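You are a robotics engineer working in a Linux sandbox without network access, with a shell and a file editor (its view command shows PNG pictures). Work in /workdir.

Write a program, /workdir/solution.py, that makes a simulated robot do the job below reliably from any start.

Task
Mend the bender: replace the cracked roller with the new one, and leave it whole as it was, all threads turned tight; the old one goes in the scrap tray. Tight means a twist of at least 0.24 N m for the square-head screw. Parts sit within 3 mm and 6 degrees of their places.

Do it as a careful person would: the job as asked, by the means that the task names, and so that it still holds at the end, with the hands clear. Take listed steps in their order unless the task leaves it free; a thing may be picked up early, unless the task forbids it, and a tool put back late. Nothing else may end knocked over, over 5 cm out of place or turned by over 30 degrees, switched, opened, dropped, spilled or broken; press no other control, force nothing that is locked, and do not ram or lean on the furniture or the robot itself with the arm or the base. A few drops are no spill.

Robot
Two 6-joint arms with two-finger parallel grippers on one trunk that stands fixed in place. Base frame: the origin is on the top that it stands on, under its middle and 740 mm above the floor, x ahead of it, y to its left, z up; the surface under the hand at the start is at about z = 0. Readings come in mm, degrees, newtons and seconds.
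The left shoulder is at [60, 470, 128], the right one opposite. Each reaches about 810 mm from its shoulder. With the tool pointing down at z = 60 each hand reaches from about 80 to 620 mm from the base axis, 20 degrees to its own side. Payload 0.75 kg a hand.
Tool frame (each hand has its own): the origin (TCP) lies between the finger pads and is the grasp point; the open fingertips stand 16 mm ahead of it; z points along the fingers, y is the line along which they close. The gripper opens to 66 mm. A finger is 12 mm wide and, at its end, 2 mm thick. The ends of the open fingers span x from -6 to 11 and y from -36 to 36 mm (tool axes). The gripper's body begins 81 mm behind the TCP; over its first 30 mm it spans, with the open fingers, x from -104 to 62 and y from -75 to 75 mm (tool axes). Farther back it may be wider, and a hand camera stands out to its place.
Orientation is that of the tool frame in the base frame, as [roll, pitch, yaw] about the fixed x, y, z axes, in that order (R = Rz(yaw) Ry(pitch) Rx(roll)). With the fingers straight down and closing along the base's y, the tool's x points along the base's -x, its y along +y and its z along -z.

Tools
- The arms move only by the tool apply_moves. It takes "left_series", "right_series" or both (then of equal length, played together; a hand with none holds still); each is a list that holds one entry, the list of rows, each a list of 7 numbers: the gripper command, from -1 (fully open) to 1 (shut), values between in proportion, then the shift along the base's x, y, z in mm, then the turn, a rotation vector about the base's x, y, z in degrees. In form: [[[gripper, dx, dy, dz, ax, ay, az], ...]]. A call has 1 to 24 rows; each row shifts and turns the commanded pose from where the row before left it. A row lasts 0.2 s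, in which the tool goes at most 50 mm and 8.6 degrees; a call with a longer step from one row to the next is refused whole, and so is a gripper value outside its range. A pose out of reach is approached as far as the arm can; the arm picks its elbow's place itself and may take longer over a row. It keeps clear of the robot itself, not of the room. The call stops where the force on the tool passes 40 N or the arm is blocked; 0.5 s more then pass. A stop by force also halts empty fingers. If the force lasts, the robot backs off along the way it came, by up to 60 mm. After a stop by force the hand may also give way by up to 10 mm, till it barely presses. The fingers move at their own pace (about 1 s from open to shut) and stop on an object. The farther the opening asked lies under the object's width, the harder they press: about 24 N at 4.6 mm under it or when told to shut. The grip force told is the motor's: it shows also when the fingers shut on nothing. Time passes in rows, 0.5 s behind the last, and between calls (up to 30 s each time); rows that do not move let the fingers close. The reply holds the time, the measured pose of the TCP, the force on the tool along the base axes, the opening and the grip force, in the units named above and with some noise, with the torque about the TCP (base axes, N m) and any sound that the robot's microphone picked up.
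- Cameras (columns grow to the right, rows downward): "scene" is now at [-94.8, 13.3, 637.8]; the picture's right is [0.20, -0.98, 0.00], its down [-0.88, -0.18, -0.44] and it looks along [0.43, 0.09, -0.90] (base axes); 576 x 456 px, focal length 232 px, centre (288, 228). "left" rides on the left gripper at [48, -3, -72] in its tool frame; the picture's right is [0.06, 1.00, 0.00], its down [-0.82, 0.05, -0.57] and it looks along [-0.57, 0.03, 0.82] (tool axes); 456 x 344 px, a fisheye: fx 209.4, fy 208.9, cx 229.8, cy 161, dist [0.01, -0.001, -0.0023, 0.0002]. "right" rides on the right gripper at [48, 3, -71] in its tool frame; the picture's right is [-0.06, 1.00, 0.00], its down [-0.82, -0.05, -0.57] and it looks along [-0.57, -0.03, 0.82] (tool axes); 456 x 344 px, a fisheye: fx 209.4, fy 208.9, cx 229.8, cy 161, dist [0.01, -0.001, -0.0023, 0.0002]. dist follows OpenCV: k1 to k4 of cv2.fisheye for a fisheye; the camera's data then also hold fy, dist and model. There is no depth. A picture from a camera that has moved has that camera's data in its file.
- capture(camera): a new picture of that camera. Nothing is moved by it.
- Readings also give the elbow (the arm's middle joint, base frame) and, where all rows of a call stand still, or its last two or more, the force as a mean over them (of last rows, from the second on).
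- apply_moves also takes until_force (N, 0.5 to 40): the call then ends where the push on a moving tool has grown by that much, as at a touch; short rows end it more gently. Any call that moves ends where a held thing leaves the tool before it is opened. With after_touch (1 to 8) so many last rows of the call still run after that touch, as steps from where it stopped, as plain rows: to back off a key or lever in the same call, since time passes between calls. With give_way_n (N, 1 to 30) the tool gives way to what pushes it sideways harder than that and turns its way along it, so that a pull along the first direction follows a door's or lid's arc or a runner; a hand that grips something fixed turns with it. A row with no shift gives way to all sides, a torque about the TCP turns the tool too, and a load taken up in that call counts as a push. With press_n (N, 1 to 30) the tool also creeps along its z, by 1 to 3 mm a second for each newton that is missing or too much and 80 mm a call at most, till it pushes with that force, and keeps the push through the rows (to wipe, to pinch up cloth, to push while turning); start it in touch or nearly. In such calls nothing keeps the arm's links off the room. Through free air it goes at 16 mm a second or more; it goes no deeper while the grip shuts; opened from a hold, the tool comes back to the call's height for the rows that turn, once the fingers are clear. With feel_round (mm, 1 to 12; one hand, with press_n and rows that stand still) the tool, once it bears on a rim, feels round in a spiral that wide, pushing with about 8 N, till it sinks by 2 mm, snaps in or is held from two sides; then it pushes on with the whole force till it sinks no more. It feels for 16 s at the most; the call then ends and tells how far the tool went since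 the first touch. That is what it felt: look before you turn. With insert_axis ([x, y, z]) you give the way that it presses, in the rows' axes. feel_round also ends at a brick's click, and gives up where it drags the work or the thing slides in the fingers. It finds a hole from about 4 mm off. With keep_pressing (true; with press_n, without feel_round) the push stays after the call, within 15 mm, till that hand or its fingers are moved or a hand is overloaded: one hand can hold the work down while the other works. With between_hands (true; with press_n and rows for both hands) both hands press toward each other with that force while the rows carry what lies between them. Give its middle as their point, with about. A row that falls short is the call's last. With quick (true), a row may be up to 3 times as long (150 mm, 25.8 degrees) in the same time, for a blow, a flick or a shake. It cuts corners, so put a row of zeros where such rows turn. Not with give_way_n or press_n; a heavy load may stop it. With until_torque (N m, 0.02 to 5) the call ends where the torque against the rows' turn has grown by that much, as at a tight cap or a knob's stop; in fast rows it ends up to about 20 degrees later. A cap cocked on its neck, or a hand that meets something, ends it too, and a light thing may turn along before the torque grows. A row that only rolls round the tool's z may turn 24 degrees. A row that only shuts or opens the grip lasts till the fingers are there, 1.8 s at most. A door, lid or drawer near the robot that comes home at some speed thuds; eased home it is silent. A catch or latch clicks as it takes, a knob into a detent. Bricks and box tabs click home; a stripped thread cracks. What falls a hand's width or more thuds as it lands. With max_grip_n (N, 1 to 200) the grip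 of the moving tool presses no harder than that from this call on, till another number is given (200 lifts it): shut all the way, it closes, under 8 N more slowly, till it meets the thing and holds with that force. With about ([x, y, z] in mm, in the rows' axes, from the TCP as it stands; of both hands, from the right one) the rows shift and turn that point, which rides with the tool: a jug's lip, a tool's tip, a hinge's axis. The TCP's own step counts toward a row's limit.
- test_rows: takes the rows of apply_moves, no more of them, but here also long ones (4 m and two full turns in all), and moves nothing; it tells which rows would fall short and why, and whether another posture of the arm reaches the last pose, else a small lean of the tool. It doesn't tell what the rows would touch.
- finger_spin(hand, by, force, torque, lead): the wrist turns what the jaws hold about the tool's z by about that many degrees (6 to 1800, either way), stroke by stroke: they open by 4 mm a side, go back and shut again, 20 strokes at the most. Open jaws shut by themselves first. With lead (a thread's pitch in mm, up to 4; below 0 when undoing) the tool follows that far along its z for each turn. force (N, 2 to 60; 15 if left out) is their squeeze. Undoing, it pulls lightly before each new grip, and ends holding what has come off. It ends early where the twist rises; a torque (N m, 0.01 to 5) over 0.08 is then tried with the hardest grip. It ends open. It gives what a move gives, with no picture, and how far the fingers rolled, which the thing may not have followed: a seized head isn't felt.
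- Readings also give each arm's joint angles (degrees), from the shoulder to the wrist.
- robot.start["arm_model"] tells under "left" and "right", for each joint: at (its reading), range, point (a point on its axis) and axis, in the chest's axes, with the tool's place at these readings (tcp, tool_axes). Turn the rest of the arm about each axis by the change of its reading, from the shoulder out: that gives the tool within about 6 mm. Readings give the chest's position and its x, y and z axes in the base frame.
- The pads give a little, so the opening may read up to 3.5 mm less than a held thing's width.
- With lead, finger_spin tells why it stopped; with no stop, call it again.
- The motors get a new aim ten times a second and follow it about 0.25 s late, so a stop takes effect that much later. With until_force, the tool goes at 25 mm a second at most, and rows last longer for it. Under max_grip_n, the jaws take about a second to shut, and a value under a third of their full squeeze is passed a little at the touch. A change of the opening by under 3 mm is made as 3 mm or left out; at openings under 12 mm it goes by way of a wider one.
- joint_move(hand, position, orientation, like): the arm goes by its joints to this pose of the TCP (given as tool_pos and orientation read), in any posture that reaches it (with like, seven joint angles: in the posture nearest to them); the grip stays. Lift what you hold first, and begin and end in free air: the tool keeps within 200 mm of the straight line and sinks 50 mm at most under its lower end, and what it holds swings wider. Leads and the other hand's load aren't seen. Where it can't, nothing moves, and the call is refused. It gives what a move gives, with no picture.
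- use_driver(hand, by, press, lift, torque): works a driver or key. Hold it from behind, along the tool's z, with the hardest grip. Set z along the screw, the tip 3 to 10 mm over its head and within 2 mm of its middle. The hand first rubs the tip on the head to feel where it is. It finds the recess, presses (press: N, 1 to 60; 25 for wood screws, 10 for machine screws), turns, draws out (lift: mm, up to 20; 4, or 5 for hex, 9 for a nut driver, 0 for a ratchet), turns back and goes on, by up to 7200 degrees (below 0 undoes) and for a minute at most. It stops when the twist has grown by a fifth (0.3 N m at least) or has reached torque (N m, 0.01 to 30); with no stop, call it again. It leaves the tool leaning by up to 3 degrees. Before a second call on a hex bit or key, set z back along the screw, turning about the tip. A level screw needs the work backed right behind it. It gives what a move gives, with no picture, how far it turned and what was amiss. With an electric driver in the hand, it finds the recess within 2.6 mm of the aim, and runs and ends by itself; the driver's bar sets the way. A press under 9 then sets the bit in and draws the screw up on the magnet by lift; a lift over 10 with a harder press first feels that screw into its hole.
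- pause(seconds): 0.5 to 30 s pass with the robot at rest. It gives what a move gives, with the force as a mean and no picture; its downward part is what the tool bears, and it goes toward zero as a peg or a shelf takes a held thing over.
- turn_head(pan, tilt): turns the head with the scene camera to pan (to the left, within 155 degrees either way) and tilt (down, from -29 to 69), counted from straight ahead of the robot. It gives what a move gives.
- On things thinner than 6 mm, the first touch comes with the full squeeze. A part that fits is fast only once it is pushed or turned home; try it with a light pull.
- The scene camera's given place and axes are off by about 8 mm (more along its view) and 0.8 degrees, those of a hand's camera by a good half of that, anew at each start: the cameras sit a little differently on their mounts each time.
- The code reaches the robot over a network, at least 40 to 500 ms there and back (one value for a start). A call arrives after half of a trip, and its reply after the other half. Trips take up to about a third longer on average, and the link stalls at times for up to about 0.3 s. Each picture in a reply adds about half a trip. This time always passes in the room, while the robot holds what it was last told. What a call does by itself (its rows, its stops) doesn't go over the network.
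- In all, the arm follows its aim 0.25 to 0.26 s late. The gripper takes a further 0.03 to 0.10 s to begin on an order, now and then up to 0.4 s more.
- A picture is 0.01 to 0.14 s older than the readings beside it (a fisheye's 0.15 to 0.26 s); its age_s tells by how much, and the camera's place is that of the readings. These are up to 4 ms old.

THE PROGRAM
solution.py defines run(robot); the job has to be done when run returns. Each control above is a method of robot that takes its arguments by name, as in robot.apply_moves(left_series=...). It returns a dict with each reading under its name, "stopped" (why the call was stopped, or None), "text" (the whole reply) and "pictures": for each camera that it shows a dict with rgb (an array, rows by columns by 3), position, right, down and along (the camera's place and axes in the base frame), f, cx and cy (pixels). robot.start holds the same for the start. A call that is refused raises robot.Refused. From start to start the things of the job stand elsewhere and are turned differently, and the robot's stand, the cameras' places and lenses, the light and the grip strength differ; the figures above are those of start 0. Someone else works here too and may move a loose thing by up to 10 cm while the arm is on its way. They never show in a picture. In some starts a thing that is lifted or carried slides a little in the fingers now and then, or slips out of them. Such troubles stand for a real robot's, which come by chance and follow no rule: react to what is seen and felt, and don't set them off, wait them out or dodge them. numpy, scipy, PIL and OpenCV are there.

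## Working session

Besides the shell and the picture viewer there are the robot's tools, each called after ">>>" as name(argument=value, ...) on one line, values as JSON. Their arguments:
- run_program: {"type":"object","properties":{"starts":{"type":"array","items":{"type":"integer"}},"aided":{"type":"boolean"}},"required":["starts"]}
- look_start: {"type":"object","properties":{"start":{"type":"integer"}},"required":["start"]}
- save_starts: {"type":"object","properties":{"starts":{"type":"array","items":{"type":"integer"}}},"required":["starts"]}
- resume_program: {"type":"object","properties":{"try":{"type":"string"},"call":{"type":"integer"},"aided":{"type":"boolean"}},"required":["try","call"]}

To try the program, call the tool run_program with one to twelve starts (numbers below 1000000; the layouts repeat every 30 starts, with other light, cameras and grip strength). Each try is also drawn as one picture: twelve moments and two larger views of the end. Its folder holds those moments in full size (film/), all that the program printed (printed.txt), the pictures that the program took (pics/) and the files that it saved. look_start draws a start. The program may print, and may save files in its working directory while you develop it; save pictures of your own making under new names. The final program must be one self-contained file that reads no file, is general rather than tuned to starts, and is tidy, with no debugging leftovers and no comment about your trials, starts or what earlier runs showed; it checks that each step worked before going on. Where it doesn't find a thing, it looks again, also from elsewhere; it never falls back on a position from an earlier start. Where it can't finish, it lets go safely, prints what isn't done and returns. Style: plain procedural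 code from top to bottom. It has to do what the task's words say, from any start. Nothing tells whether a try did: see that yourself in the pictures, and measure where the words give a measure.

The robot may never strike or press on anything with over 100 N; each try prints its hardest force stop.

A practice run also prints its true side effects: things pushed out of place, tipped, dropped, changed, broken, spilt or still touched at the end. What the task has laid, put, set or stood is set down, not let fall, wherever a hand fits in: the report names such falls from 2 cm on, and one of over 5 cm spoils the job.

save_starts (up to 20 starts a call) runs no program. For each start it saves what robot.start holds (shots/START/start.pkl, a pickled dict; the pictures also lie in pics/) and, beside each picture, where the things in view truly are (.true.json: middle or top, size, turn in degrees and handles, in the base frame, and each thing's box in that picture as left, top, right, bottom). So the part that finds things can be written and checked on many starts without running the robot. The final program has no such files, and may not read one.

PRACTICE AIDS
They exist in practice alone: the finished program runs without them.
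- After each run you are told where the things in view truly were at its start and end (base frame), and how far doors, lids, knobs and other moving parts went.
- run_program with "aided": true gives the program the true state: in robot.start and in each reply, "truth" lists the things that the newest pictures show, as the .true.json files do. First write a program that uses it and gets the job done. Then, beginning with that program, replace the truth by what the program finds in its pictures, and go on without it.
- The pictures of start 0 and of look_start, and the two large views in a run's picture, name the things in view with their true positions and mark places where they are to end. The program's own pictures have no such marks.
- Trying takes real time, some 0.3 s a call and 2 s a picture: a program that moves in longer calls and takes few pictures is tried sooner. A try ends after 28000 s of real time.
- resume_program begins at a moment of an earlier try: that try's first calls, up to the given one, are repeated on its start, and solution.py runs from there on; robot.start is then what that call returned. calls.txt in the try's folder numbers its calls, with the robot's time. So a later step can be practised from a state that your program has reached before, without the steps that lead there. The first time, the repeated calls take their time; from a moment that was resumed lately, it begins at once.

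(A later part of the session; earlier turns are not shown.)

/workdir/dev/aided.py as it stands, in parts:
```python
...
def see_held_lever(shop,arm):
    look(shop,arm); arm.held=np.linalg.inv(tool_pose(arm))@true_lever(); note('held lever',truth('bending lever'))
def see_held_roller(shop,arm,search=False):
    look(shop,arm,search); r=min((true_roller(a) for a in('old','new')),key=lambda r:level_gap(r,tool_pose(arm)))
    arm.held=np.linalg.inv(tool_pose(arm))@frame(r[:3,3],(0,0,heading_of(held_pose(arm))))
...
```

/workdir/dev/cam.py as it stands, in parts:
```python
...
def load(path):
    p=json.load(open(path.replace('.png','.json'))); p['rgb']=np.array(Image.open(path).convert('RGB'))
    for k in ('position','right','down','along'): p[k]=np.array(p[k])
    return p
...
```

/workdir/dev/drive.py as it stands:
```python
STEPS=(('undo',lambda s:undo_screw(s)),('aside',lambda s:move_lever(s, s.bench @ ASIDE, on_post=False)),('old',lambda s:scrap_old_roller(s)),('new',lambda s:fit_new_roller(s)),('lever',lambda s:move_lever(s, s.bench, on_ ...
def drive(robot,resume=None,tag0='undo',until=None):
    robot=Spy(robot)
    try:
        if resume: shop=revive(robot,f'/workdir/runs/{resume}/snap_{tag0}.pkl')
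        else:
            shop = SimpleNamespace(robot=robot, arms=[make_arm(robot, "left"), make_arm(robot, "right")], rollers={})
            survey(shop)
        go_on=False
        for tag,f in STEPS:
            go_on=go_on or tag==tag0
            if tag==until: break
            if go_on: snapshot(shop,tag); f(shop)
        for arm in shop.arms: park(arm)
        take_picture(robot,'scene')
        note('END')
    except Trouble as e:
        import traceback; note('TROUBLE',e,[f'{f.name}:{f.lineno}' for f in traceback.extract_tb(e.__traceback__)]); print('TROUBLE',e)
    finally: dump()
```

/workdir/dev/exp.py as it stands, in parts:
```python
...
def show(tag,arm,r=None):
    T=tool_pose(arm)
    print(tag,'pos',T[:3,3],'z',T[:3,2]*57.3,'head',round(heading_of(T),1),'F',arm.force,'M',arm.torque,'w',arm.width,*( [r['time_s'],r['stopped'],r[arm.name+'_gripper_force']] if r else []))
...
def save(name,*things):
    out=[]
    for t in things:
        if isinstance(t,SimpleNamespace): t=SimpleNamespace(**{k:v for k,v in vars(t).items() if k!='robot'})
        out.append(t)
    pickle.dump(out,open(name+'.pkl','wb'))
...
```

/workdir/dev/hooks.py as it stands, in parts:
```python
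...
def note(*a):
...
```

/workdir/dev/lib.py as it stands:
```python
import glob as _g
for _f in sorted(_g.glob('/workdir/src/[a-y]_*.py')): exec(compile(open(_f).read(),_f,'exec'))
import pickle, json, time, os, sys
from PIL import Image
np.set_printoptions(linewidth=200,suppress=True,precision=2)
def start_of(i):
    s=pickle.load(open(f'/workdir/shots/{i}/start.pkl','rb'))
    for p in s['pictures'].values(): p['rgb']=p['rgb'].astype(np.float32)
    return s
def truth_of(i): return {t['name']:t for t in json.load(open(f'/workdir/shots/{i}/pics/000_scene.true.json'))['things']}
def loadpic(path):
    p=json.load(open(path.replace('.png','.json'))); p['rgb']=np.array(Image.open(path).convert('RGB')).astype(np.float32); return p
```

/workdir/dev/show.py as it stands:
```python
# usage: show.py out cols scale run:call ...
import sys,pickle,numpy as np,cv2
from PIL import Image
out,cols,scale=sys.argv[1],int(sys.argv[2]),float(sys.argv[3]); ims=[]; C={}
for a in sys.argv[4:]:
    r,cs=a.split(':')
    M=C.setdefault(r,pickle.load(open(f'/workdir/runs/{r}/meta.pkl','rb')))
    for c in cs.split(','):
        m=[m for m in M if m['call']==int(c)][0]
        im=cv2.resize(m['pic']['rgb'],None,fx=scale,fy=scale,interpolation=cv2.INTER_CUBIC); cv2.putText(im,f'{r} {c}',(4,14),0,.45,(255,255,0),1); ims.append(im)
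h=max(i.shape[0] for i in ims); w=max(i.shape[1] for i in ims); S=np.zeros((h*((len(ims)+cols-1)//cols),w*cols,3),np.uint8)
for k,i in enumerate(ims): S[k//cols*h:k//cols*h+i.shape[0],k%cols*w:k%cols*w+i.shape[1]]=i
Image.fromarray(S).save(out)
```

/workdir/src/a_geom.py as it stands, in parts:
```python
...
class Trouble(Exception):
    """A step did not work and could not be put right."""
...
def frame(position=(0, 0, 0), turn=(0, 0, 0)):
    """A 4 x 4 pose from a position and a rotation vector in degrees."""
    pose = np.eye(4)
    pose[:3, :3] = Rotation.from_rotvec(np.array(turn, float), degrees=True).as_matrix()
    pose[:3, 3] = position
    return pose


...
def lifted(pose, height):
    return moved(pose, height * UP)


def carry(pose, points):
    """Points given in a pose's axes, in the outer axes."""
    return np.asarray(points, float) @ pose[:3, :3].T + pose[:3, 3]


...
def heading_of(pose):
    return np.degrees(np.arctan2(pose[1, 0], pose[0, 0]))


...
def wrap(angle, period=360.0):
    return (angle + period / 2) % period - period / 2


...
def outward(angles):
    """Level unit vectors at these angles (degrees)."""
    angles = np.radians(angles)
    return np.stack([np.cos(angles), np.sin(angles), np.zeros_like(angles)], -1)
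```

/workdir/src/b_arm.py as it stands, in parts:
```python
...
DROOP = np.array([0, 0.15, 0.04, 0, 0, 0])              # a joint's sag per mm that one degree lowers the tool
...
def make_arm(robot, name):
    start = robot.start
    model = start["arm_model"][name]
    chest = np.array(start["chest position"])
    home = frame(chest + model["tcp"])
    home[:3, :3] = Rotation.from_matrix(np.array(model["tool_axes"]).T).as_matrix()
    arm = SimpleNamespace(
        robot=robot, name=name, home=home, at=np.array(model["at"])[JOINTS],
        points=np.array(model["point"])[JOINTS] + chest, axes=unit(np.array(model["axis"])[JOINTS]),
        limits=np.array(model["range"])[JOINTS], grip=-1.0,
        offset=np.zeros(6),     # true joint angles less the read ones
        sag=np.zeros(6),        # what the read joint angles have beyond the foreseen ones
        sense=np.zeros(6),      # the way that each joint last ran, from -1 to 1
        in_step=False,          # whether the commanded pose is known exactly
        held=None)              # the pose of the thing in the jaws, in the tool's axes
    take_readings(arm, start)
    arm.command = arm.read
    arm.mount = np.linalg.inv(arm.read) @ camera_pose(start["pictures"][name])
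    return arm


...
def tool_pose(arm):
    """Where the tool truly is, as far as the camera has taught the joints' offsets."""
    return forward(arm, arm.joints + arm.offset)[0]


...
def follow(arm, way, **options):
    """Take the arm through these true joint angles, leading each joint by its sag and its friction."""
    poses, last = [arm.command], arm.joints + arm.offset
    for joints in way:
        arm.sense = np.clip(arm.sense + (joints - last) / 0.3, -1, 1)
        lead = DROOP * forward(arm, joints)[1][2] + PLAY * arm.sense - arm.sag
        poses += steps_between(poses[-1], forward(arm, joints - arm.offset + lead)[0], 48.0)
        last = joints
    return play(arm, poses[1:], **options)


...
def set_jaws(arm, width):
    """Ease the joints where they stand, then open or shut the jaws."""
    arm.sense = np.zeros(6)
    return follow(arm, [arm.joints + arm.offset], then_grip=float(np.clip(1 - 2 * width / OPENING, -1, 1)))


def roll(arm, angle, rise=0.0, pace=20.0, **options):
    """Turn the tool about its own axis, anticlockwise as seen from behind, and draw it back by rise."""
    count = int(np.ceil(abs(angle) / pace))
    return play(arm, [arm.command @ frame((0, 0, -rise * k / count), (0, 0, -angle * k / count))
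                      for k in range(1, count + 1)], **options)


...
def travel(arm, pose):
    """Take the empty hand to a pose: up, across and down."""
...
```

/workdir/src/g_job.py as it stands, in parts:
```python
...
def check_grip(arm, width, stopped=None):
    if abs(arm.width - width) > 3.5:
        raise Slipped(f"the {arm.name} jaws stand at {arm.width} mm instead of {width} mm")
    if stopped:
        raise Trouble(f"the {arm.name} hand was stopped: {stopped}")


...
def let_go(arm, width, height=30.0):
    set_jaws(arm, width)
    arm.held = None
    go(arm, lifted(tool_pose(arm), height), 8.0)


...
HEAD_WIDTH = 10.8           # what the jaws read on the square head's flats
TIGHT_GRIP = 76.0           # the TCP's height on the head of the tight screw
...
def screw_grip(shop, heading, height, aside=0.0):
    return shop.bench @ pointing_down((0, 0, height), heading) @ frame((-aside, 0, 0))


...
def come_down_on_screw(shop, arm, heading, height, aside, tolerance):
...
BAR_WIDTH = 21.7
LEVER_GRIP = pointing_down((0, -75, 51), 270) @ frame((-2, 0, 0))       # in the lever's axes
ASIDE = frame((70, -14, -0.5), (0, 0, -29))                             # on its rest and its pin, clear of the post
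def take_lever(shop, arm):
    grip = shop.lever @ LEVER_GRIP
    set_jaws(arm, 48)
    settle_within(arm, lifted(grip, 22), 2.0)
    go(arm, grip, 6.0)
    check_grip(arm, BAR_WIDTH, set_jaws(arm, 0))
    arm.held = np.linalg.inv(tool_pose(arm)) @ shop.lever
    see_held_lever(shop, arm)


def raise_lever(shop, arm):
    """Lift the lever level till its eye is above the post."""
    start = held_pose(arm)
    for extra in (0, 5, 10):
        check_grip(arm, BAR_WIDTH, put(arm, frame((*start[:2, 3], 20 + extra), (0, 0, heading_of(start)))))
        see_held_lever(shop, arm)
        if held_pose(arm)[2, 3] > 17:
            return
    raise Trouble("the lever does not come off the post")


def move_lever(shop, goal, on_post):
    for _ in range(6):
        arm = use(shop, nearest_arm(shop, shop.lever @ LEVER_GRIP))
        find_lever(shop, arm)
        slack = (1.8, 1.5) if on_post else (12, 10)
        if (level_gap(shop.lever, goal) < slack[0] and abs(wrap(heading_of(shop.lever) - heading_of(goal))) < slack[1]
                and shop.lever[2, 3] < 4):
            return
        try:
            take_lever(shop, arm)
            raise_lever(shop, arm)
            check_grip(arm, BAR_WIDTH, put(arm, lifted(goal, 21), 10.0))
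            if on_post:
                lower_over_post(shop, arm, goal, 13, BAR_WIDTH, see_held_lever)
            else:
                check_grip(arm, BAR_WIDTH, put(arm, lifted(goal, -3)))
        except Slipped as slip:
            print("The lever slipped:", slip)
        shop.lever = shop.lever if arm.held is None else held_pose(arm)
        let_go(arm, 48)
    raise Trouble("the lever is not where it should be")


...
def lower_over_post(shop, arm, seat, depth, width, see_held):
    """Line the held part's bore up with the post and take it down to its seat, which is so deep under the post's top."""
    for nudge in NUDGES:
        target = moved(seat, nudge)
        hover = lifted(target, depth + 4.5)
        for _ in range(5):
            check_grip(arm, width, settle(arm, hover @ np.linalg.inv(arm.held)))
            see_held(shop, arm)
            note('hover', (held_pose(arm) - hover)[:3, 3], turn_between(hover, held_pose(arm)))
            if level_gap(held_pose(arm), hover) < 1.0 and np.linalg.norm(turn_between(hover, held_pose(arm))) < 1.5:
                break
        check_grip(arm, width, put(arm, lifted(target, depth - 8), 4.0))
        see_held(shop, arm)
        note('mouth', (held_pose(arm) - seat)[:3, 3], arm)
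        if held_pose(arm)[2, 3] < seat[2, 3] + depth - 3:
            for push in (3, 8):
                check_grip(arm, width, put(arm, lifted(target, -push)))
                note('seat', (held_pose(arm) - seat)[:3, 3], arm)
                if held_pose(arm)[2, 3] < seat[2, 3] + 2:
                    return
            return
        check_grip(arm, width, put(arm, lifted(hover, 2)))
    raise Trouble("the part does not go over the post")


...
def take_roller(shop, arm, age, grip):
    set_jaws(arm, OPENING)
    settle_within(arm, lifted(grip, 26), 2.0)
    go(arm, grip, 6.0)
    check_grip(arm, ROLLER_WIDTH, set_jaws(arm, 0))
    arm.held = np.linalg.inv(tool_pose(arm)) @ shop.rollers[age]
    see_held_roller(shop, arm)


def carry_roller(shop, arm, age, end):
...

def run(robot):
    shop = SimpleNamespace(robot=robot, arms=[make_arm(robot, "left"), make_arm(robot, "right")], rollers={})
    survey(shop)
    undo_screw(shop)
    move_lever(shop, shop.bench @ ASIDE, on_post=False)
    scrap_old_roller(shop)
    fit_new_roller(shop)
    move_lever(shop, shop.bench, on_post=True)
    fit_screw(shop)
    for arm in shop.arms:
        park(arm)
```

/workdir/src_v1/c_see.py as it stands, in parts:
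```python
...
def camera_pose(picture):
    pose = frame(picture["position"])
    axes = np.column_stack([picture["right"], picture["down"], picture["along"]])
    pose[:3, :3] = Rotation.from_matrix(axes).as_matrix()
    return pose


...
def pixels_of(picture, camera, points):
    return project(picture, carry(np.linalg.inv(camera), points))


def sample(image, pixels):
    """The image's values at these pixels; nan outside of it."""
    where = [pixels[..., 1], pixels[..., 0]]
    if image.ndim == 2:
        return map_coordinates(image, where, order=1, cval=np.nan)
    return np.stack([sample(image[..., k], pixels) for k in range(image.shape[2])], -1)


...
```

View /workdir/pics/v1.png

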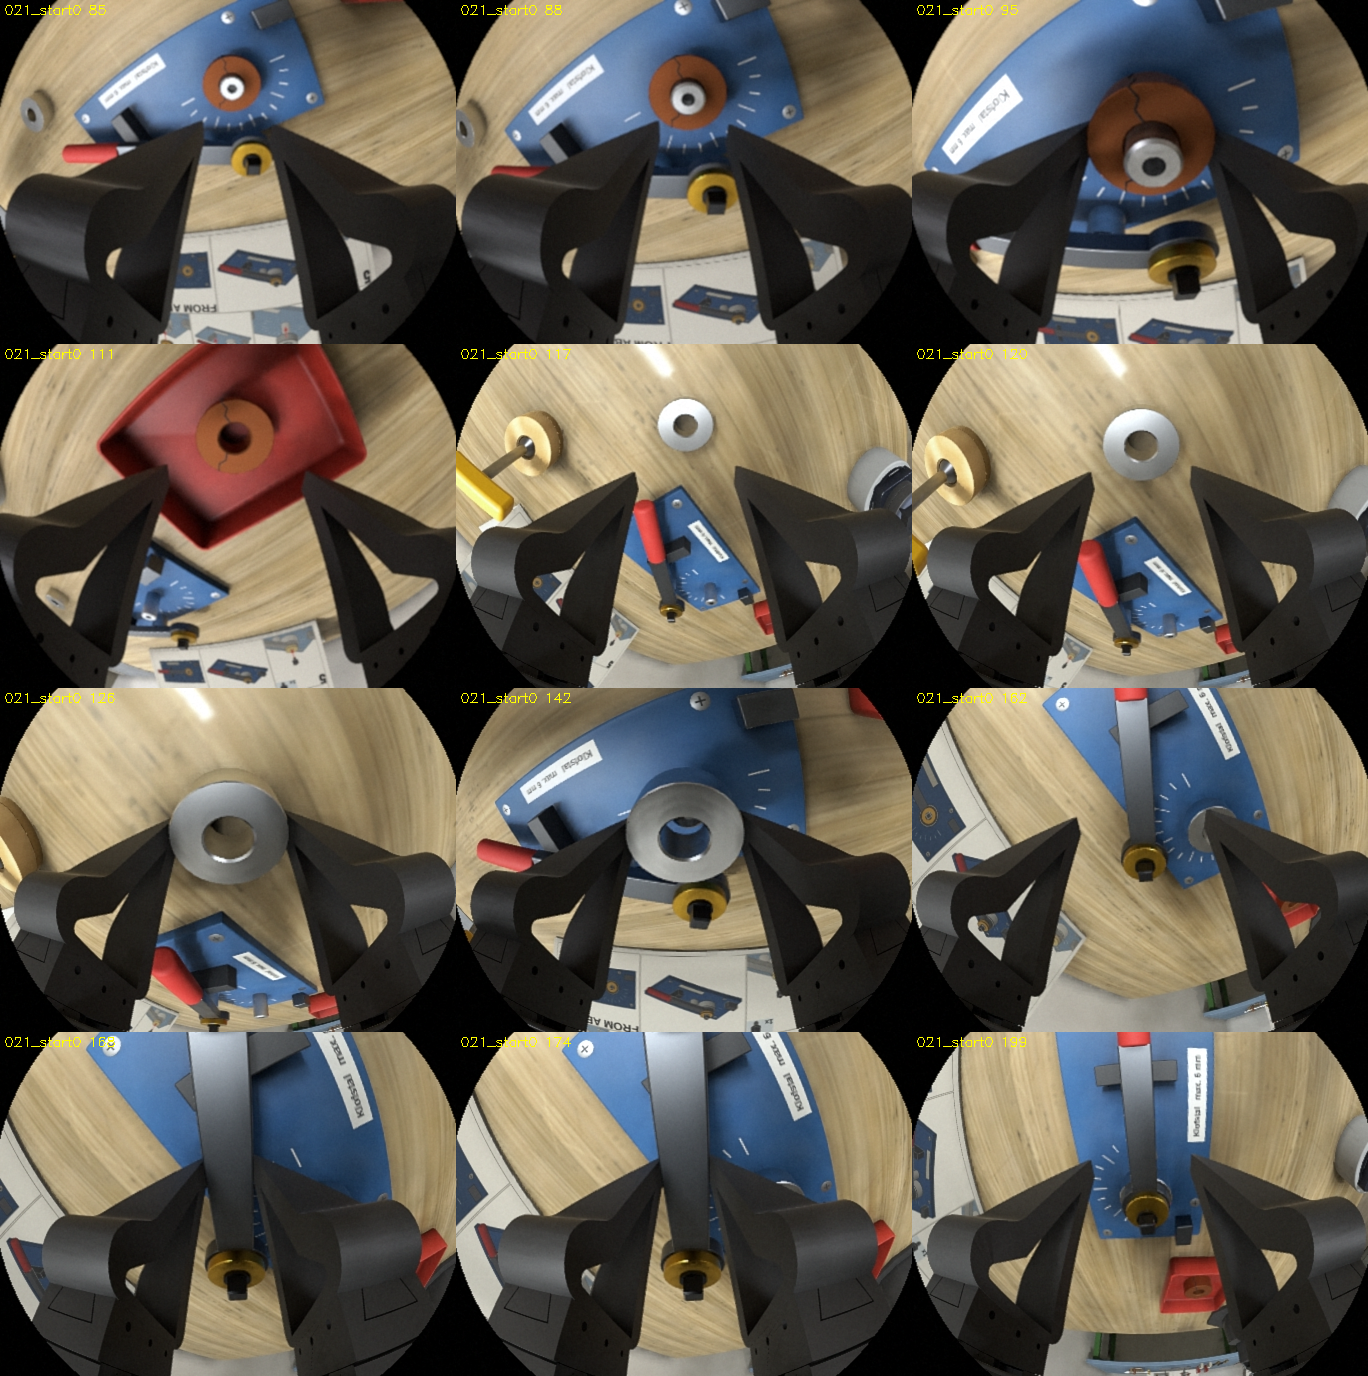

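```bash
cd /workdir && python - <<'E'
import pickle,cv2,numpy as np
from PIL import Image
M={m['call']:m for m in pickle.load(open('runs/021_start0/meta.pkl','rb'))}
M0={m['call']:m for m in pickle.load(open('runs/020_start0/meta.pkl','rb'))}
ims=[]
for m,(x,y) in ((M0[60],(233,175)),(M[162],(233,172)),(M[199],(233,175)),(M0[72],(235,240)),(M[174],(235,240)),(M[190],(235,240))):
    c=m['pic']['rgb'][y-55:y+45,x-55:x+55].astype(np.float32)
    c=(255*(c/255)**0.6).astype(np.uint8)
    ims.append(cv2.resize(c,None,fx=4,fy=4,interpolation=cv2.INTER_CUBIC))
Image.fromarray(np.vstack([np.hstack(ims[:3]),np.hstack(ims[3:])])).save('pics/v2.png')
E
```

```text
(no output)
```

View /workdir/pics/v2.png

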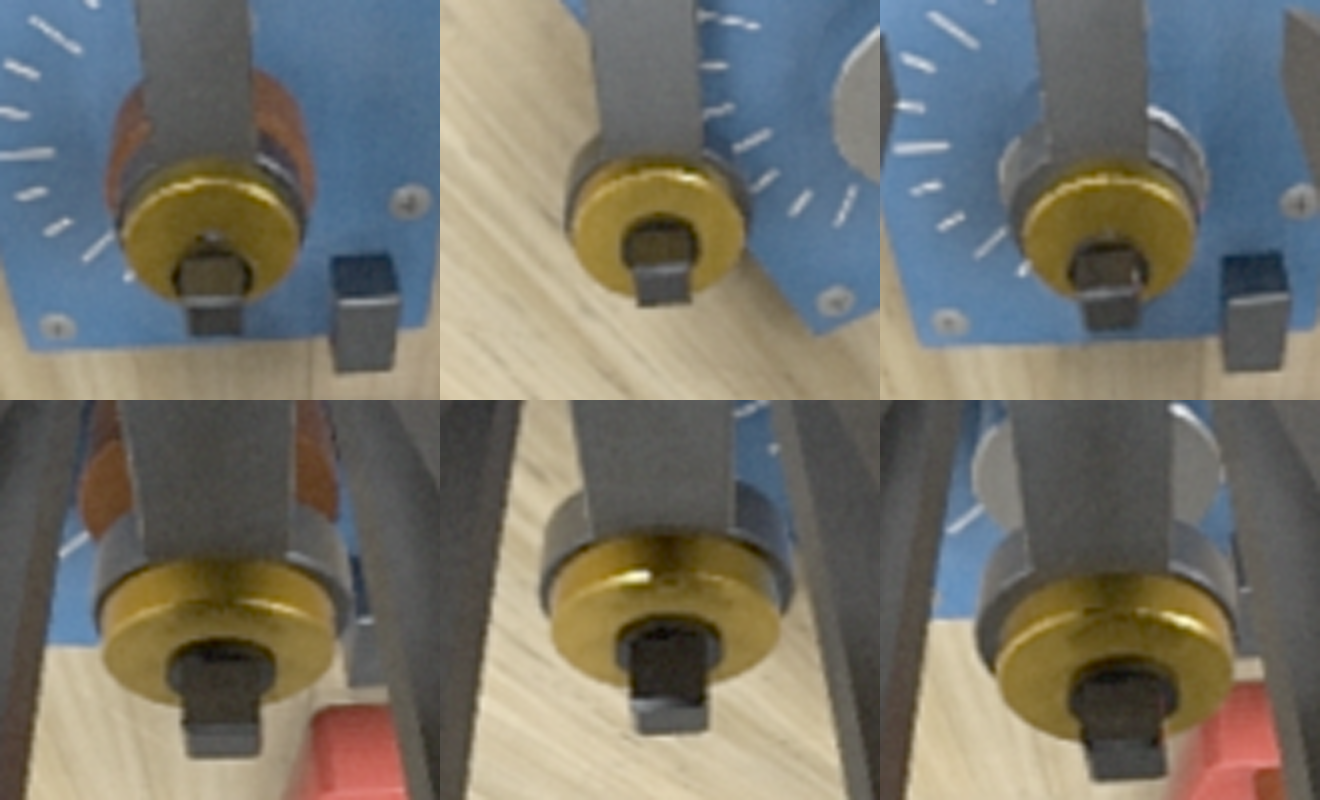

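```bash
cd /workdir && python - <<'E'
s=open('src/b_arm.py').read()
s=s.replace("""        held=None) ""","""        load=0.0,               # the weight in the jaws
        held=None) """)
s=s.replace("lead = DROOP * forward","lead = DROOP * (1 + arm.load / 12) * forward")
open('src/b_arm.py','w').write(s)
s=open('src/g_job.py').read()
s=s.replace("""    set_jaws(arm, width)
    arm.held = None
""","""    set_jaws(arm, width)
    arm.held, arm.load = None, 0.0
""")
s=s.replace("(0, -75, 51), 270)","(0, -64, 51), 270)")
s=s.replace("""@ shop.lever
    see_held_lever(shop, arm)
""","""@ shop.lever
    see_held_lever(shop, arm)
    arm.load = 5.4
""")
s=s.replace("""@ shop.rollers[age]
    see_held_roller(shop, arm)
""","""@ shop.rollers[age]
    see_held_roller(shop, arm)
    arm.load = 2.8
""")
s=s.replace("20 + extra), (0, 0, heading_of(start))","26 + extra), (0, 0, heading_of(start))").replace("[2, 3] > 17:","[2, 3] > 21:").replace("lifted(goal, 21)","lifted(goal, 27)")
s=s.replace("depth + 4.5","depth + 7")
old=s[s.index("    for _ in range(5):\n        heading = heading_of(np.linalg.inv(shop.bench)"):s.index("def run(robot)")]
new='''    flats = heading_of(np.linalg.inv(shop.bench) @ tool_pose(arm))
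    for aside in (1.5, 0.5, 2.5, 1.5, 0.0):
        let_go(arm, 30, 22)
        flats = (first + last) / 2 + wrap(flats - (first + last) / 2, 90)
        travel(arm, screw_grip(shop, flats + 8, 100))
        roll(arm, -8)
        friction = arm.torque[2]
        come_down_on_screw(shop, arm, flats, TIGHT_GRIP + 1, aside, 0.8)
        check_grip(arm, HEAD_WIDTH, set_jaws(arm, 0))
        shut, twist = arm.width, 0.0
        note('flats', friction, arm)
        for _ in range(16):
            roll(arm, -4)
            note('tight', arm)
            twist = max(twist, arm.torque[2] - friction)
            if arm.width > shut + 0.5:
                break
            flats = heading_of(np.linalg.inv(shop.bench) @ tool_pose(arm))
            if twist > 0.4:
                break
        roll(arm, 3)
        note('twist', twist)
        if twist > 0.32:
            let_go(arm, 30, 30)
            return
    raise Trouble("the screw does not come tight")


'''
s=s.replace(old,new)
open('src/g_job.py','w').write(s)
E
cat > solution.py <<'E'
exec(open('/workdir/dev/aided.py').read())
exec(open('/workdir/dev/drive.py').read())
def run(robot): drive(robot)
E
```

```text
(no output)
```

>>> run_program(starts=[1,3,6,7], aided=true)

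```text
start 1: the program ran to its end; ended at 370 s after 243 calls; force stops 0; side effects: none; picture: runs/022_start1/film.png
truly, at the start (base frame, mm): new roller middle [112.0, -249.0, 11.0], turned -48.0 degrees; bending lever middle [205.0, -50.0, 32.0], turned -90.0 degrees; cover disc middle [205.0, 45.0, 51.0], turned -90.0 degrees; square-head screw middle [205.0, 45.0, 55.0], turned -90.0 degrees; cracked roller middle [205.0, 45.0, 23.0], turned -90.0 degrees; bender scrap top [140.0, 223.0, 4.0], turned -69.0 degrees; box key middle [223.0, -287.0, 63.0], turned -71.0 degrees; key stand middle [223.0, -287.0, 14.0], turned -71.0 degrees; leaflet middle [502.0, 55.0, 133.0], turned -88.0 degrees; scrap tray middle [140.0, 223.0, 18.0], turned -69.0 degrees
truly, at the end (base frame, mm): new roller middle [205.0, 45.0, 23.0], turned -35.0 degrees; bending lever middle [204.0, -50.0, 32.0], turned -91.0 degrees; cover disc middle [204.0, 46.0, 51.0], turned -90.0 degrees; square-head screw middle [205.0, 45.0, 55.0], turned 61.0 degrees; cracked roller middle [140.0, 222.0, 15.0], turned 180.0 degrees; bender scrap top [140.0, 223.0, 4.0], turned -69.0 degrees; box key middle [223.0, -287.0, 63.0], turned -71.0 degrees; key stand middle [223.0, -287.0, 14.0], turned -71.0 degrees; scrap tray middle [140.0, 223.0, 18.0], turned -69.0 degrees
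no plate 26
no plate 48
no plate 33
no plate 0
no plate 0
no plate 0

start 3: the program ran to its end; ended at 445 s after 281 calls; force stops 0; side effects: none; picture: runs/022_start3/film.png
truly, at the start (base frame, mm): new roller middle [400.0, -41.0, 11.0], turned 175.0 degrees; bending lever middle [305.0, 0.0, 32.0], turned -90.0 degrees; cover disc middle [305.0, 95.0, 51.0], turned -90.0 degrees; square-head screw middle [305.0, 95.0, 55.0], turned -90.0 degrees; cracked roller middle [305.0, 95.0, 23.0], turned -90.0 degrees; bender scrap top [418.0, 273.0, 4.0], turned -63.0 degrees; scrap tray middle [418.0, 273.0, 18.0], turned -63.0 degrees; box key middle [346.0, -268.0, 63.0], turned -100.0 degrees; key stand middle [346.0, -268.0, 14.0], turned -100.0 degrees; leaflet middle [636.0, 24.0, 133.0], turned -85.0 degrees
truly, at the end (base frame, mm): new roller middle [305.0, 95.0, 23.0], turned 20.0 degrees; bending lever middle [305.0, 0.0, 32.0], turned -90.0 degrees; cover disc middle [290.0, 83.0, 50.0], turned -132.0 degrees; square-head screw middle [288.0, 90.0, 61.0], turned 61.0 degrees; cracked roller middle [418.0, 271.0, 15.0], turned 150.0 degrees; bender scrap top [418.0, 273.0, 4.0], turned -63.0 degrees; scrap tray middle [418.0, 273.0, 18.0], turned -63.0 degrees; box key middle [346.0, -268.0, 63.0], turned -100.0 degrees; key stand middle [346.0, -268.0, 14.0], turned -100.0 degrees; leaflet middle [636.0, 24.0, 133.0], turned -85.0 degrees
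no plate 26
The lever slipped: the left jaws stand at 0.0 mm instead of 21.7 mm
TROUBLE the left jaws stand at 0.0 mm instead of 10.8 mm

start 6: the program ran to its end; ended at 407 s after 268 calls; force stops 0; side effects: none; picture: runs/022_start6/film.png
truly, at the start (base frame, mm): new roller middle [66.0, -100.0, 11.0], turned -13.0 degrees; bending lever middle [305.0, -50.0, 32.0], turned -90.0 degrees; cover disc middle [305.0, 45.0, 51.0], turned -90.0 degrees; square-head screw middle [305.0, 45.0, 55.0], turned -90.0 degrees; cracked roller middle [305.0, 45.0, 23.0], turned -90.0 degrees; bender scrap top [433.0, 220.0, 4.0], turned -100.0 degrees; scrap tray middle [433.0, 220.0, 18.0], turned -100.0 degrees; box key middle [266.0, -319.0, 63.0], turned -113.0 degrees; leaflet middle [631.0, -122.0, 133.0], turned -79.0 degrees; key stand middle [266.0, -319.0, 14.0], turned -113.0 degrees
truly, at the end (base frame, mm): new roller middle [305.0, 45.0, 23.0], turned -103.0 degrees; bending lever middle [304.0, -50.0, 32.0], turned -91.0 degrees; cover disc middle [305.0, 45.0, 51.0], turned -90.0 degrees; square-head screw middle [305.0, 45.0, 55.0], turned 76.0 degrees; cracked roller middle [435.0, 222.0, 15.0], turned 149.0 degrees; bender scrap top [433.0, 220.0, 4.0], turned -100.0 degrees; box key middle [266.0, -319.0, 63.0], turned -113.0 degrees; key stand middle [266.0, -319.0, 14.0], turned -113.0 degrees; scrap tray middle [433.0, 220.0, 18.0], turned -100.0 degrees
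no plate 50
no plate 49

start 7: the program ran to its end; ended at 125 s after 76 calls; force stops 0; side effects: none; picture: runs/022_start7/film.png
truly, at the start (base frame, mm): new roller middle [134.0, -153.0, 11.0], turned -30.0 degrees; bending lever middle [255.0, -100.0, 32.0], turned -90.0 degrees; cover disc middle [255.0, -5.0, 51.0], turned -90.0 degrees; square-head screw middle [255.0, -5.0, 55.0], turned -90.0 degrees; cracked roller middle [255.0, -5.0, 23.0], turned -90.0 degrees; bender scrap top [243.0, 267.0, 4.0], turned -75.0 degrees; box key middle [275.0, -282.0, 63.0], turned -119.0 degrees; leaflet middle [519.0, 47.0, 133.0], turned -97.0 degrees; scrap tray middle [243.0, 267.0, 18.0], turned -75.0 degrees; key stand middle [275.0, -282.0, 14.0], turned -119.0 degrees
truly, at the end (base frame, mm): new roller middle [134.0, -153.0, 11.0], turned -30.0 degrees; bending lever middle [278.0, -101.0, 32.0], turned -119.0 degrees; cover disc middle [324.0, -18.0, 49.0], turned -118.0 degrees; square-head screw middle [323.0, -17.0, 53.0], turned 57.0 degrees; cracked roller middle [255.0, -5.0, 23.0], turned -90.0 degrees; bender scrap top [243.0, 267.0, 4.0], turned -75.0 degrees; box key middle [275.0, -282.0, 63.0], turned -119.0 degrees; key stand middle [275.0, -282.0, 14.0], turned -119.0 degrees; scrap tray middle [243.0, 267.0, 18.0], turned -75.0 degrees
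TROUBLE the left hand does not reach [233. -66. 154.]
```

```bash
cd /workdir && grep -v " undo \| in " runs/022_start3/log.txt | cut -c1-170; for s in 1 6; do echo == $s; grep "hover\|mouth\|seat\|flats\|tight\|twist\|STOP\|down" runs/022_start$s/log.txt | cut -c1-130; done; tail -3 runs/022_start7/log.txt
```

```text
#7 9s SNAP undo
#50 101s SNAP aside
#54 105s lever [305.0, 0.0, 32.0] yaw -90.0 tilt 0 [305.0, 95.0, 51.0] [301.0, 101.0, 61.0]
#60 114s held lever [304.0, 0.0, 32.0] yaw -90.0 tilt 0
#63 118s held lever [304.0, 1.0, 52.0] yaw -90.0 tilt 1
#66 122s held lever [304.0, 1.0, 61.0] yaw -90.0 tilt 1
#73 132s lever [328.0, -1.0, 32.0] yaw -119.0 tilt 1 [375.0, 81.0, 49.0] [374.0, 89.0, 59.0]
#73 132s SNAP old
#81 143s roller old [305.0, 95.0, 23.0] yaw -90.0 tilt 0
#93 166s above [417.7 272.8  14.2] [left [419.6 275.   37.6] z[-1.8  0.8] h29 F[ 1. -0. -1.] M-0.03 w49.8]
#94 168s down [418.8 272.1   4.3] [left [420.6 274.4  27.7] z[-1.3  0.5] h30 F[-1.  1.  8.] M-0.01 w49.8]
#104 179s roller old [418.0, 271.0, 15.0] yaw 150.0 tilt 0
#104 179s SNAP new
#116 200s roller new [400.0, -41.0, 11.0] yaw 175.0 tilt 0
#129 225s above [188.6  -3.2   9.1] [right [195.3  -0.7  27.5] z[ 0.6 -0. ] h-150 F[-2. -7. -2.] M-0.02 w48.7]
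#130 226s down [189.9  -0.7   0.5] [right [196.5   1.8  18.9] z[0.7 0.2] h-150 F[-0. -5.  2.] M0.01 w48.7]
#140 238s roller new [190.0, -1.0, 11.0] yaw 22.0 tilt 0
#151 254s above [189.7  -0.5  10.6] [right [192.5  -0.1  32.2] z[-0.3 -0.2] h-150 F[-0.  2. -1.] M0.01 w49.3]
#152 256s down [189.6  -0.5   0.6] [right [192.4  -0.1  22.1] z[-0.3 -0.2] h-150 F[-0. -1. 12.] M0.03 w49.3]
#162 267s roller new [190.0, -1.0, 11.0] yaw 22.0 tilt 0
#173 284s above [189.6   1.2  12.5] [right [191.4   1.2  34. ] z[-0.4  0.1] h-150 F[-0.  2. -0.] M0.03 w49.3]
#174 285s down [189.7   0.4   0.6] [right [191.6   0.4  22.1] z[-0.5  0.1] h-150 F[-0. -1.  7.] M-0.03 w49.3]
#185 302s roller new [190.0, 0.0, 11.0] yaw 22.0 tilt 0
#198 323s hover [0. 0. 0.] [ 0.  -0.  -0.2]
#201 326s mouth [-0.  0. 27.] [left [306.9  93.7  60.4] z[0.4 0. ] h150 F[ 1. -1. -0.] M0.04 w49.0]
#202 329s seat [ 0.1  0.4 -0.1] [left [307.   94.   33.3] z[0.4 0.2] h151 F[-0.  3.  7.] M0.10 w49.0]
#212 341s roller new [305.0, 95.0, 23.0] yaw 20.0 tilt 0
#212 341s SNAP lever
#216 348s lever [328.0, -1.0, 32.0] yaw -119.0 tilt 1 [375.0, 81.0, 49.0] [374.0, 89.0, 59.0]
#222 357s held lever [327.0, -1.0, 32.0] yaw -118.0 tilt 1
#228 366s lever [326.0, 1.0, 32.0] yaw -116.0 tilt 1 [369.0, 86.0, 49.0] [368.0, 94.0, 60.0]
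#235 378s held lever [324.0, 3.0, 32.0] yaw -115.0 tilt 1
#238 381s held lever [323.0, 3.0, 52.0] yaw -115.0 tilt 0
#241 385s held lever [324.0, 3.0, 60.0] yaw -115.0 tilt 0
#245 390s held lever [305.0, 1.0, 51.0] yaw -90.0 tilt 0
#245 390s hover [-0.   1.2 -1. ] [-0. -0. -0.]
#248 394s held lever [305.0, 1.0, 52.0] yaw -90.0 tilt 1
#248 394s hover [-0.   1.2  0. ] [ 0. -0.  0.]
#251 398s held lever [304.0, -1.0, 52.0] yaw -90.0 tilt 1
#251 398s hover [-1.  -0.8  0. ] [ 0.  0. -0.]
#254 402s held lever [306.0, -1.0, 50.0] yaw -90.0 tilt 1
#254 402s hover [ 1.  -0.7 -2. ] [ 0. -0.  0.]
#257 406s held lever [305.0, 0.0, 51.0] yaw -90.0 tilt 1
#257 406s hover [-0.   0.2 -1. ] [ 0. -0. -0.]
#260 410s held lever [304.0, 0.0, 39.0] yaw -90.0 tilt 1
#260 410s mouth [-1.   0.2  7. ] [left [304.6  31.4  59.3] z[0.7 1. ] h-90 F[ 0. -1. -4.] M-0.02 w21.8]
#261 411s seat [-1.1 -0.2  0.1] [left [304.6  31.   52.6] z[0.7 0.9] h-90 F[-0. -0. -0.] M-0.02 w21.8]
#266 417s lever [305.0, 0.0, 32.0] yaw -90.0 tilt 0 [306.0, 94.0, 51.0] [302.0, 101.0, 61.0]
#266 417s SNAP screw
#281 445s flats [left [306.5  94.6  85.8] z[ 0.1 -0.6] h180 F[-1.  2. -0.] M-0.01 w0.0]
#281 445s TROUBLE the left jaws stand at 0.0 mm instead of 10.8 mm ['drive:13', '<lambda>:1', 'fit_screw:337', 'start_thread:317', 'grip_flats:311', 'check_grip:26']
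== 1
#95 145s down [139.5 222.1   3.8] [left [139.6 220.8  28. ] z[0.2 0. ] h59 F[-1.  1. 10.] M0.01 w49.8]
#127 188s hover [0. 2. 2.] [-0.   0.   0.1]
#130 191s hover [ 0. -1. -1.] [0.  0.  0.1]
#133 194s mouth [ 0.  0. 28.] [right [175.4  47.2  72.4] z[-0.1 -0.5] h-30 F[ 1.  2. -0.] M0.03 w49.3]
#134 196s seat [ 0.4  0.9 -0. ] [right [175.7  48.1  44.3] z[-0.1 -0.4] h-30 F[3. 3. 6.] M0.05 w49.3]
#163 235s hover [ 0.  -0.8  0. ] [-0.  0.  0.]
#166 238s mouth [-1.   0.3  5. ] [right [204.8 -16.5  56. ] z[ 0.2 -1.4] h-91 F[ 1.  1. -3.] M0.03 w21.8]
#167 239s seat [-1.7  0.6  0.9] [right [204.2 -16.2  51.9] z[ 0.1 -1.4] h-91 F[0. 0. 8.] M-0.02 w21.8]
#183 261s flats [left [204.4  45.2  83.3] z[-0.1  0.3] h180 F[-1.  2.  0.] M-0.02 w10.9]
#192 274s flats [left [205.1  45.7  83. ] z[-0.1  0.1] h-90 F[ 0. -2.  1.] M-0.01 w10.9]
#221 344s STOP apply_moves stopped in row 11 (left hand): the torque grew by the amount asked; the commanded pose is now the measu
#234 360s flats 0.02 [left [206.1  45.   75.8] z[-0.1 -0.1] h158 F[ 1. -3.  4.] M0.00 w10.9]
#235 361s tight [left [206.1  44.9  75.9] z[-0.2 -0.2] h155 F[ 0. -3. -1.] M0.31 w10.9]
#236 362s tight [left [206.   44.7  75.8] z[-0.3 -0.3] h151 F[-0. -3.  2.] M0.37 w11.2]
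#237 362s tight [left [205.8  44.6  75.8] z[-0.3 -0.3] h148 F[ 0. -3. -0.] M0.44 w11.2]
#238 363s twist 0.42
== 6
#95 150s down [433.8 221.7   5.6] [left [431.2 219.1  30.1] z[ 0.1 -0. ] h30 F[1. 0. 1.] M0.00 w49.5]
#127 192s hover [ 0.  0. -4.] [-0. -0. -0.]
#130 194s mouth [ 0. -0. 27.] [right [306.7  45.3  60.9] z[ 0.  -0.4] h165 F[ 6. 10. -2.] M0.00 w49.5]
#131 196s seat [-0.3  0.2  0.4] [right [306.5  45.5  34.3] z[ 0.  -0.4] h165 F[-1. -4.  5.] M0.02 w49.5]
#163 237s hover [ 0.   3.2 -2. ] [ 0. -0. -0.]
#166 240s hover [-1.  -0.8  0. ] [-0.  0.  0.]
#169 244s hover [-1.   0.2 -2. ] [ 0.  0. -0.]
#172 247s hover [0.  0.2 1. ] [ 0.  0. -0.]
#175 250s mouth [1.7 1.2 3. ] [right [305.3 -14.7  60.7] z[-0.6 -1.4] h-90 F[-0. -0.  7.] M-0.02 w21.8]
#176 251s seat [0.7 1.3 1.1] [right [305.2 -14.7  58.7] z[-0.6 -1.4] h-90 F[2. 2. 2.] M-0.13 w21.8]
#200 285s flats [left [305.3  45.2  83.2] z[ 0.2 -0. ] h-180 F[ 3. -4.  1.] M-0.02 w10.8]
#209 298s flats [left [304.8  46.1  82.3] z[0.1 0. ] h-90 F[ 4. -6. -0.] M-0.02 w10.8]
#238 370s STOP apply_moves stopped in row 9 (left hand): the torque grew by the amount asked; the commanded pose is now the measur
#258 396s flats 0.01 [left [306.2  45.5  76.1] z[-0.  0.] h178 F[ 1. -4. -1.] M0.00 w10.8]
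#259 396s tight [left [306.1  45.4  76.2] z[ 0. -0.] h175 F[-0. -1. -1.] M0.29 w10.8]
#260 397s tight [left [306.1  45.3  76.2] z[-0. -0.] h172 F[-2.  1.  1.] M0.31 w11.0]
#261 398s tight [left [306.1  45.1  76.2] z[-0.1 -0. ] h168 F[-0. -2. -0.] M0.40 w11.0]
#262 399s tight [left [306.   45.   76.2] z[-0.  -0.1] h164 F[ 0. -3.  0.] M0.45 w11.0]
#263 400s twist 0.44
#73 120s lever [278.0, -101.0, 32.0] yaw -119.0 tilt 1 [324.0, -18.0, 49.0] [323.0, -17.0, 53.0]
#73 120s SNAP old
#76 125s TROUBLE the left hand does not reach [233. -66. 154.] ['drive:13', '<lambda>:1', 'scrap_old_roller:286', 'move_roller:256', 'find_roller:40', 'travel:211', 'way_through:139']
```

```bash
cd /workdir && grep " undo " runs/022_start3/log.txt | cut -c1-150; python - <<'E'
import pickle
M=pickle.load(open('/workdir/runs/022_start3/meta.pkl','rb'))
print([(m['call'],m['truth'].get('square-head screw',{}).get('tilt')) for m in M if m['name']!='scene'])
E
python dev/show.py pics/v1.png 3 1.0 022_start3:54,73,216,266,270,274
```

```text
#20 36s undo 270.0 [left [306.6  98.   77.1] z[-0.1  0.9] h-90 F[-2.  7.  6.] M-0.07 w10.9]
#25 48s undo 540.0 [left [306.5  96.4  78.7] z[-0.4  0.5] h-91 F[-2.  4.  3.] M-0.06 w10.9]
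#30 60s undo 810.0 [left [306.5  95.6  80.2] z[-0.4  0.4] h-91 F[-1.  2. -9.] M-0.08 w10.9]
#35 71s undo 1080.0 [left [306.6  96.1  82.2] z[-0.5  0.5] h-91 F[-3.  4. -1.] M-0.07 w10.9]
#40 83s undo 1350.0 [left [306.7  95.5  81.6] z[-0.3  0.4] h-90 F[-1.  0. -1.] M-0.07 w10.9]
#45 94s undo 1620.0 [left [307.4  94.4  85.8] z[-0.4  0.1] h-91 F[-1.  1. -1.] M-0.04 w10.9]
[(11, 0), (15, 0), (54, 44), (60, 44), (63, 43), (66, 43), (73, 47), (78, 47), (81, 47), (88, 47), (92, 47), (101, 47), (104, 47), (110, 47), (113, 47), (116, 47), (122, 47), (128, 47), (137, 47), (140, 47), (146, 47), (150, 47), (159, 47), (162, 47), (168, 47), (172, 47), (182, 47), (185, 47), (191, 47), (195, 47), (198, 47), (201, 47), (209, 47), (212, 47), (216, 47), (222, 47), (228, 46), (235, 46), (238, 46), (241, 46), (245, 45), (248, 45), (251, 45), (254, 45), (257, 45), (260, 45), (266, 45), (271, 45), (275, 45)]Traceback (most recent call last):
  File "/workdir/dev/show.py", line 9, in <module>
    m=[m for m in M if m['call']==int(c)][0]
      ~~~~~~~~~~~~~~~~~~~~~~~~~~~~~~~~~~~^^^
IndexError: list index out of range
```

```bash
cd /workdir && python dev/show.py pics/v1.png 3 1.0 022_start3:54,73,81,266,271,275; sed -n 40,54p runs/022_start3/calls.txt | cut -c1-150
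```

```text
40 82.7 s apply_moves
41 84.3 s apply_moves
42 88.0 s apply_moves
43 88.9 s apply_moves
44 90.5 s apply_moves
45 94.1 s apply_moves
46 95.1 s apply_moves
47 96.1 s apply_moves
48 98.0 s apply_moves
49 99.5 s apply_moves
50 100.9 s apply_moves
51 102.2 s apply_moves
52 103.8 s apply_moves
53 105.1 s pause
54 105.4 s capture
```

View /workdir/pics/v1.png

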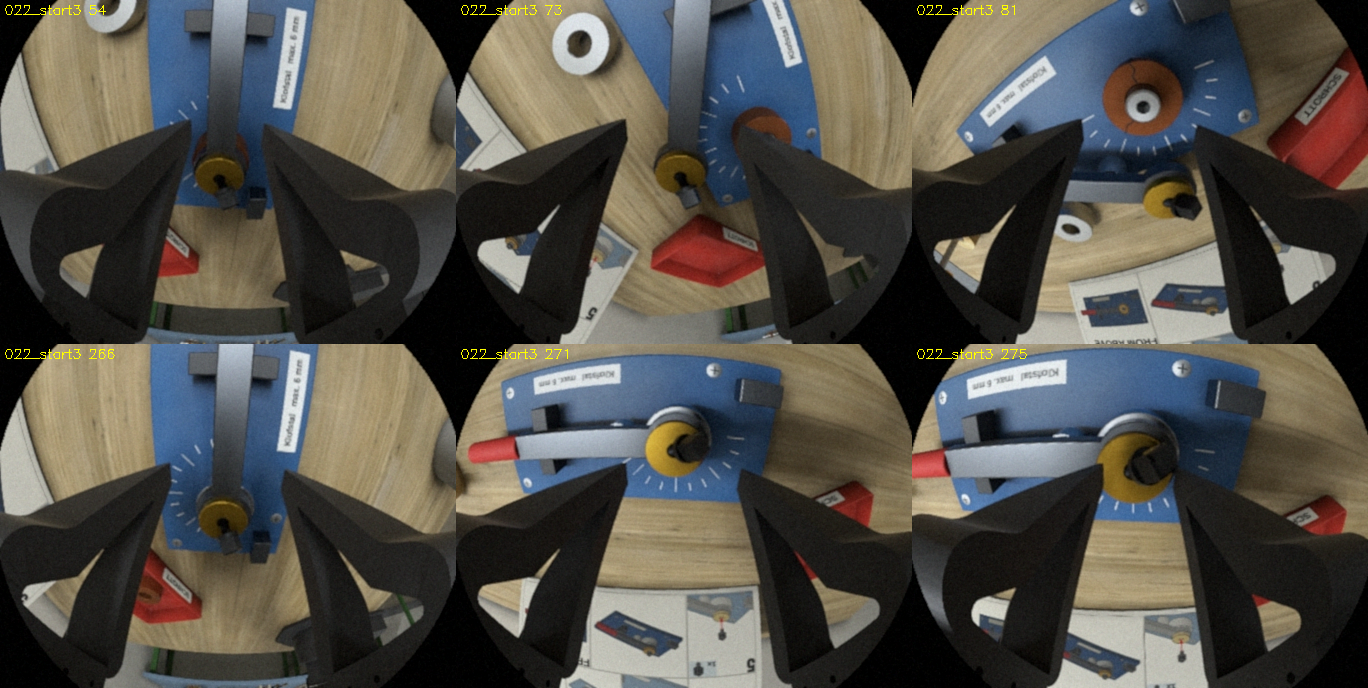

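```bash
cd /workdir
cat > dev/col.py <<'E'
exec(open('/workdir/dev/lib.py').read())
rows={}
for i in range(30):
    s=start_of(i); t=truth_of(i); p=s['pictures']['scene']; cam=camera_pose(p)
    b=np.array(t['cracked roller']['centre'])*[1,1,0] if 'cracked roller' in t else np.array(t['bending lever']['centre'])*[1,1,0]+[0,95,0]
    # align by truth boxes
    d=[]
    for n,k in t.items():
        if n in('new roller','cover disc','cracked roller') and 'box' in k:
            bx=k['box']; d.append(np.array([(bx[0]+bx[2])/2,(bx[1]+bx[3])/2])-pixels_of(p,cam,k['centre']))
    d=np.mean(d,0)
    def col(pts):
        c=sample(p['rgb'],pixels_of(p,cam,np.array(pts,float))+d); return np.nanmedian(c,0)
    ring=outward(np.arange(0.,360,20))
    o={'wood':col([(x,y,0) for x in range(80,400,20) for y in range(-300,300,20)]),'plate':col([b+(x,y,12) for x in(-30,30,45) for y in range(-160,60,10)]),
     'handle':col([b+(0,y,50) for y in range(-200,-170,4)]),'bar':col([b+(0,y,46) for y in range(-140,-40,5)]),'disc':col(b+13*ring+(0,0,55))}
    if 'new roller' in t: o['new']=col(np.array(t['new roller']['centre'])+18*ring+(0,0,11))
    if 'scrap tray' in t: o['tray']=col(np.array(t['scrap tray']['centre'])+30*ring-(0,0,14))
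    if 'box key' in t: k=t['box key']; o['key']=col(carry(frame(k['centre'],(0,0,k['yaw'])),[(x,0,50) for x in range(-30,31,5)]))
    for k,v in o.items(): rows.setdefault(k,[]).append(np.r_[v,np.log((v[0]+10)/(v[1]+10)),np.log((v[1]+10)/(v[2]+10))])
    print(i,d.round(1),end='; ')
print()
for k,v in rows.items():
    v=np.array(v); print(k,len(v),'p10',np.percentile(v,10,0),'med',np.median(v,0),'p90',np.percentile(v,90,0))
print(np.array(rows['wood']).min(0),np.array(rows['wood']).max(0))
E
python dev/col.py; python - <<'E'
import json; print(json.load(open('/workdir/shots/3/pics/000_scene.true.json'))['things'][:3])
E
```

```text
0 [-3.4  0.7]; 1 [ 0.4 -0.9]; 2 [ 3.5 -0. ]; 3 [ 7.1 -4.1]; 4 [-0.5  0.2]; 5 [2.5 4.1]; 6 [-0.7 -2.4]; 7 [-3.4 -0.1]; 8 [3.  3.4]; 9 [ 3.6 -1.7]; 10 [-0.9  3.8]; 11 [-0.5  0.9]; 12 [0.4 3.5]; 13 [1.  1.4]; 14 [ 5.  -3.8]; 15 [2.9 7. ]; 16 [ 1.6 -2.5]; 17 [0.7 1.2]; 18 [-3.5  3.5]; 19 [0.3 3.2]; 20 [-2.5  3.8]; 21 [-0.7  2.6]; 22 [-0.3 -1. ]; 23 [ 0.9 -1.4]; 24 [ 0.5 -1.6]; 25 [-4.7  0.1]; 26 [-0.4 -1.4]; 27 [2.  4.2]; 28 [-0.4  3.7]; 29 [0.8 2.7]; 
wood 30 p10 [145.97 122.63  90.26   0.11   0.19] med [154.44 131.81 102.56   0.15   0.24] p90 [172.39 144.37 115.74   0.2    0.3 ]
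plate 30 p10 [58.72 72.77 85.88 -0.26 -0.25] med [ 65.33  83.41 106.73  -0.22  -0.2 ] p90 [ 74.72  95.43 116.56  -0.14  -0.14]
handle 30 p10 [177.04  64.34  58.77   0.81   0.03] med [212.06  81.84  75.49   0.89   0.07] p90 [232.01  95.88  88.72   0.94   0.12]
bar 30 p10 [79.57 79.07 79.05 -0.03 -0.05] med [91.07 89.05 89.7   0.02  0.  ] p90 [109.73 105.92 105.41   0.05   0.04]
disc 30 p10 [119.81  89.9   33.53   0.2    0.69] med [143.28 108.6   45.7    0.24   0.78] p90 [160.44 122.58  52.28   0.28   0.86]
new 30 p10 [214.98 213.06 202.93  -0.01  -0.  ] med [245.38 245.02 239.46   0.     0.02] p90 [255.   254.43 253.93   0.03   0.05]
tray 30 p10 [139.08  45.78  36.25   0.93   0.12] med [160.07  53.77  43.7    0.98   0.17] p90 [178.26  60.94  53.16   1.04   0.21]
key 30 p10 [175.24 132.53  22.25   0.01   0.51] med [245.   219.99 106.46   0.09   0.69] p90 [254.93 249.25 141.02   0.27   1.49]
[130.87 117.41  87.14   0.08   0.17] [214.75 180.88 126.07   0.25   0.34]
[{'name': 'new roller', 'centre': [400.0, -41.0, 11.0], 'size': [50.0, 50.0, 22.0], 'yaw': 175.0, 'tilt': 0, 'foot_top_z': [0.0, 22.0], 'box': [374, 253, 395, 272]}, {'name': 'bending lever', 'centre': [305.0, 0.0, 32.0], 'size': [235.0, 44.0, 38.0], 'yaw': -90.0, 'tilt': 0, 'foot_top_z': [13.0, 51.0], 'box': [319, 263, 414, 301]}, {'name': 'cover disc', 'centre': [305.0, 95.0, 51.0], 'size': [38.0, 38.0, 8.0], 'yaw': -90.0, 'tilt': 0, 'foot_top_z': [47.0, 55.0], 'box': [320, 259, 335, 273]}]
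```

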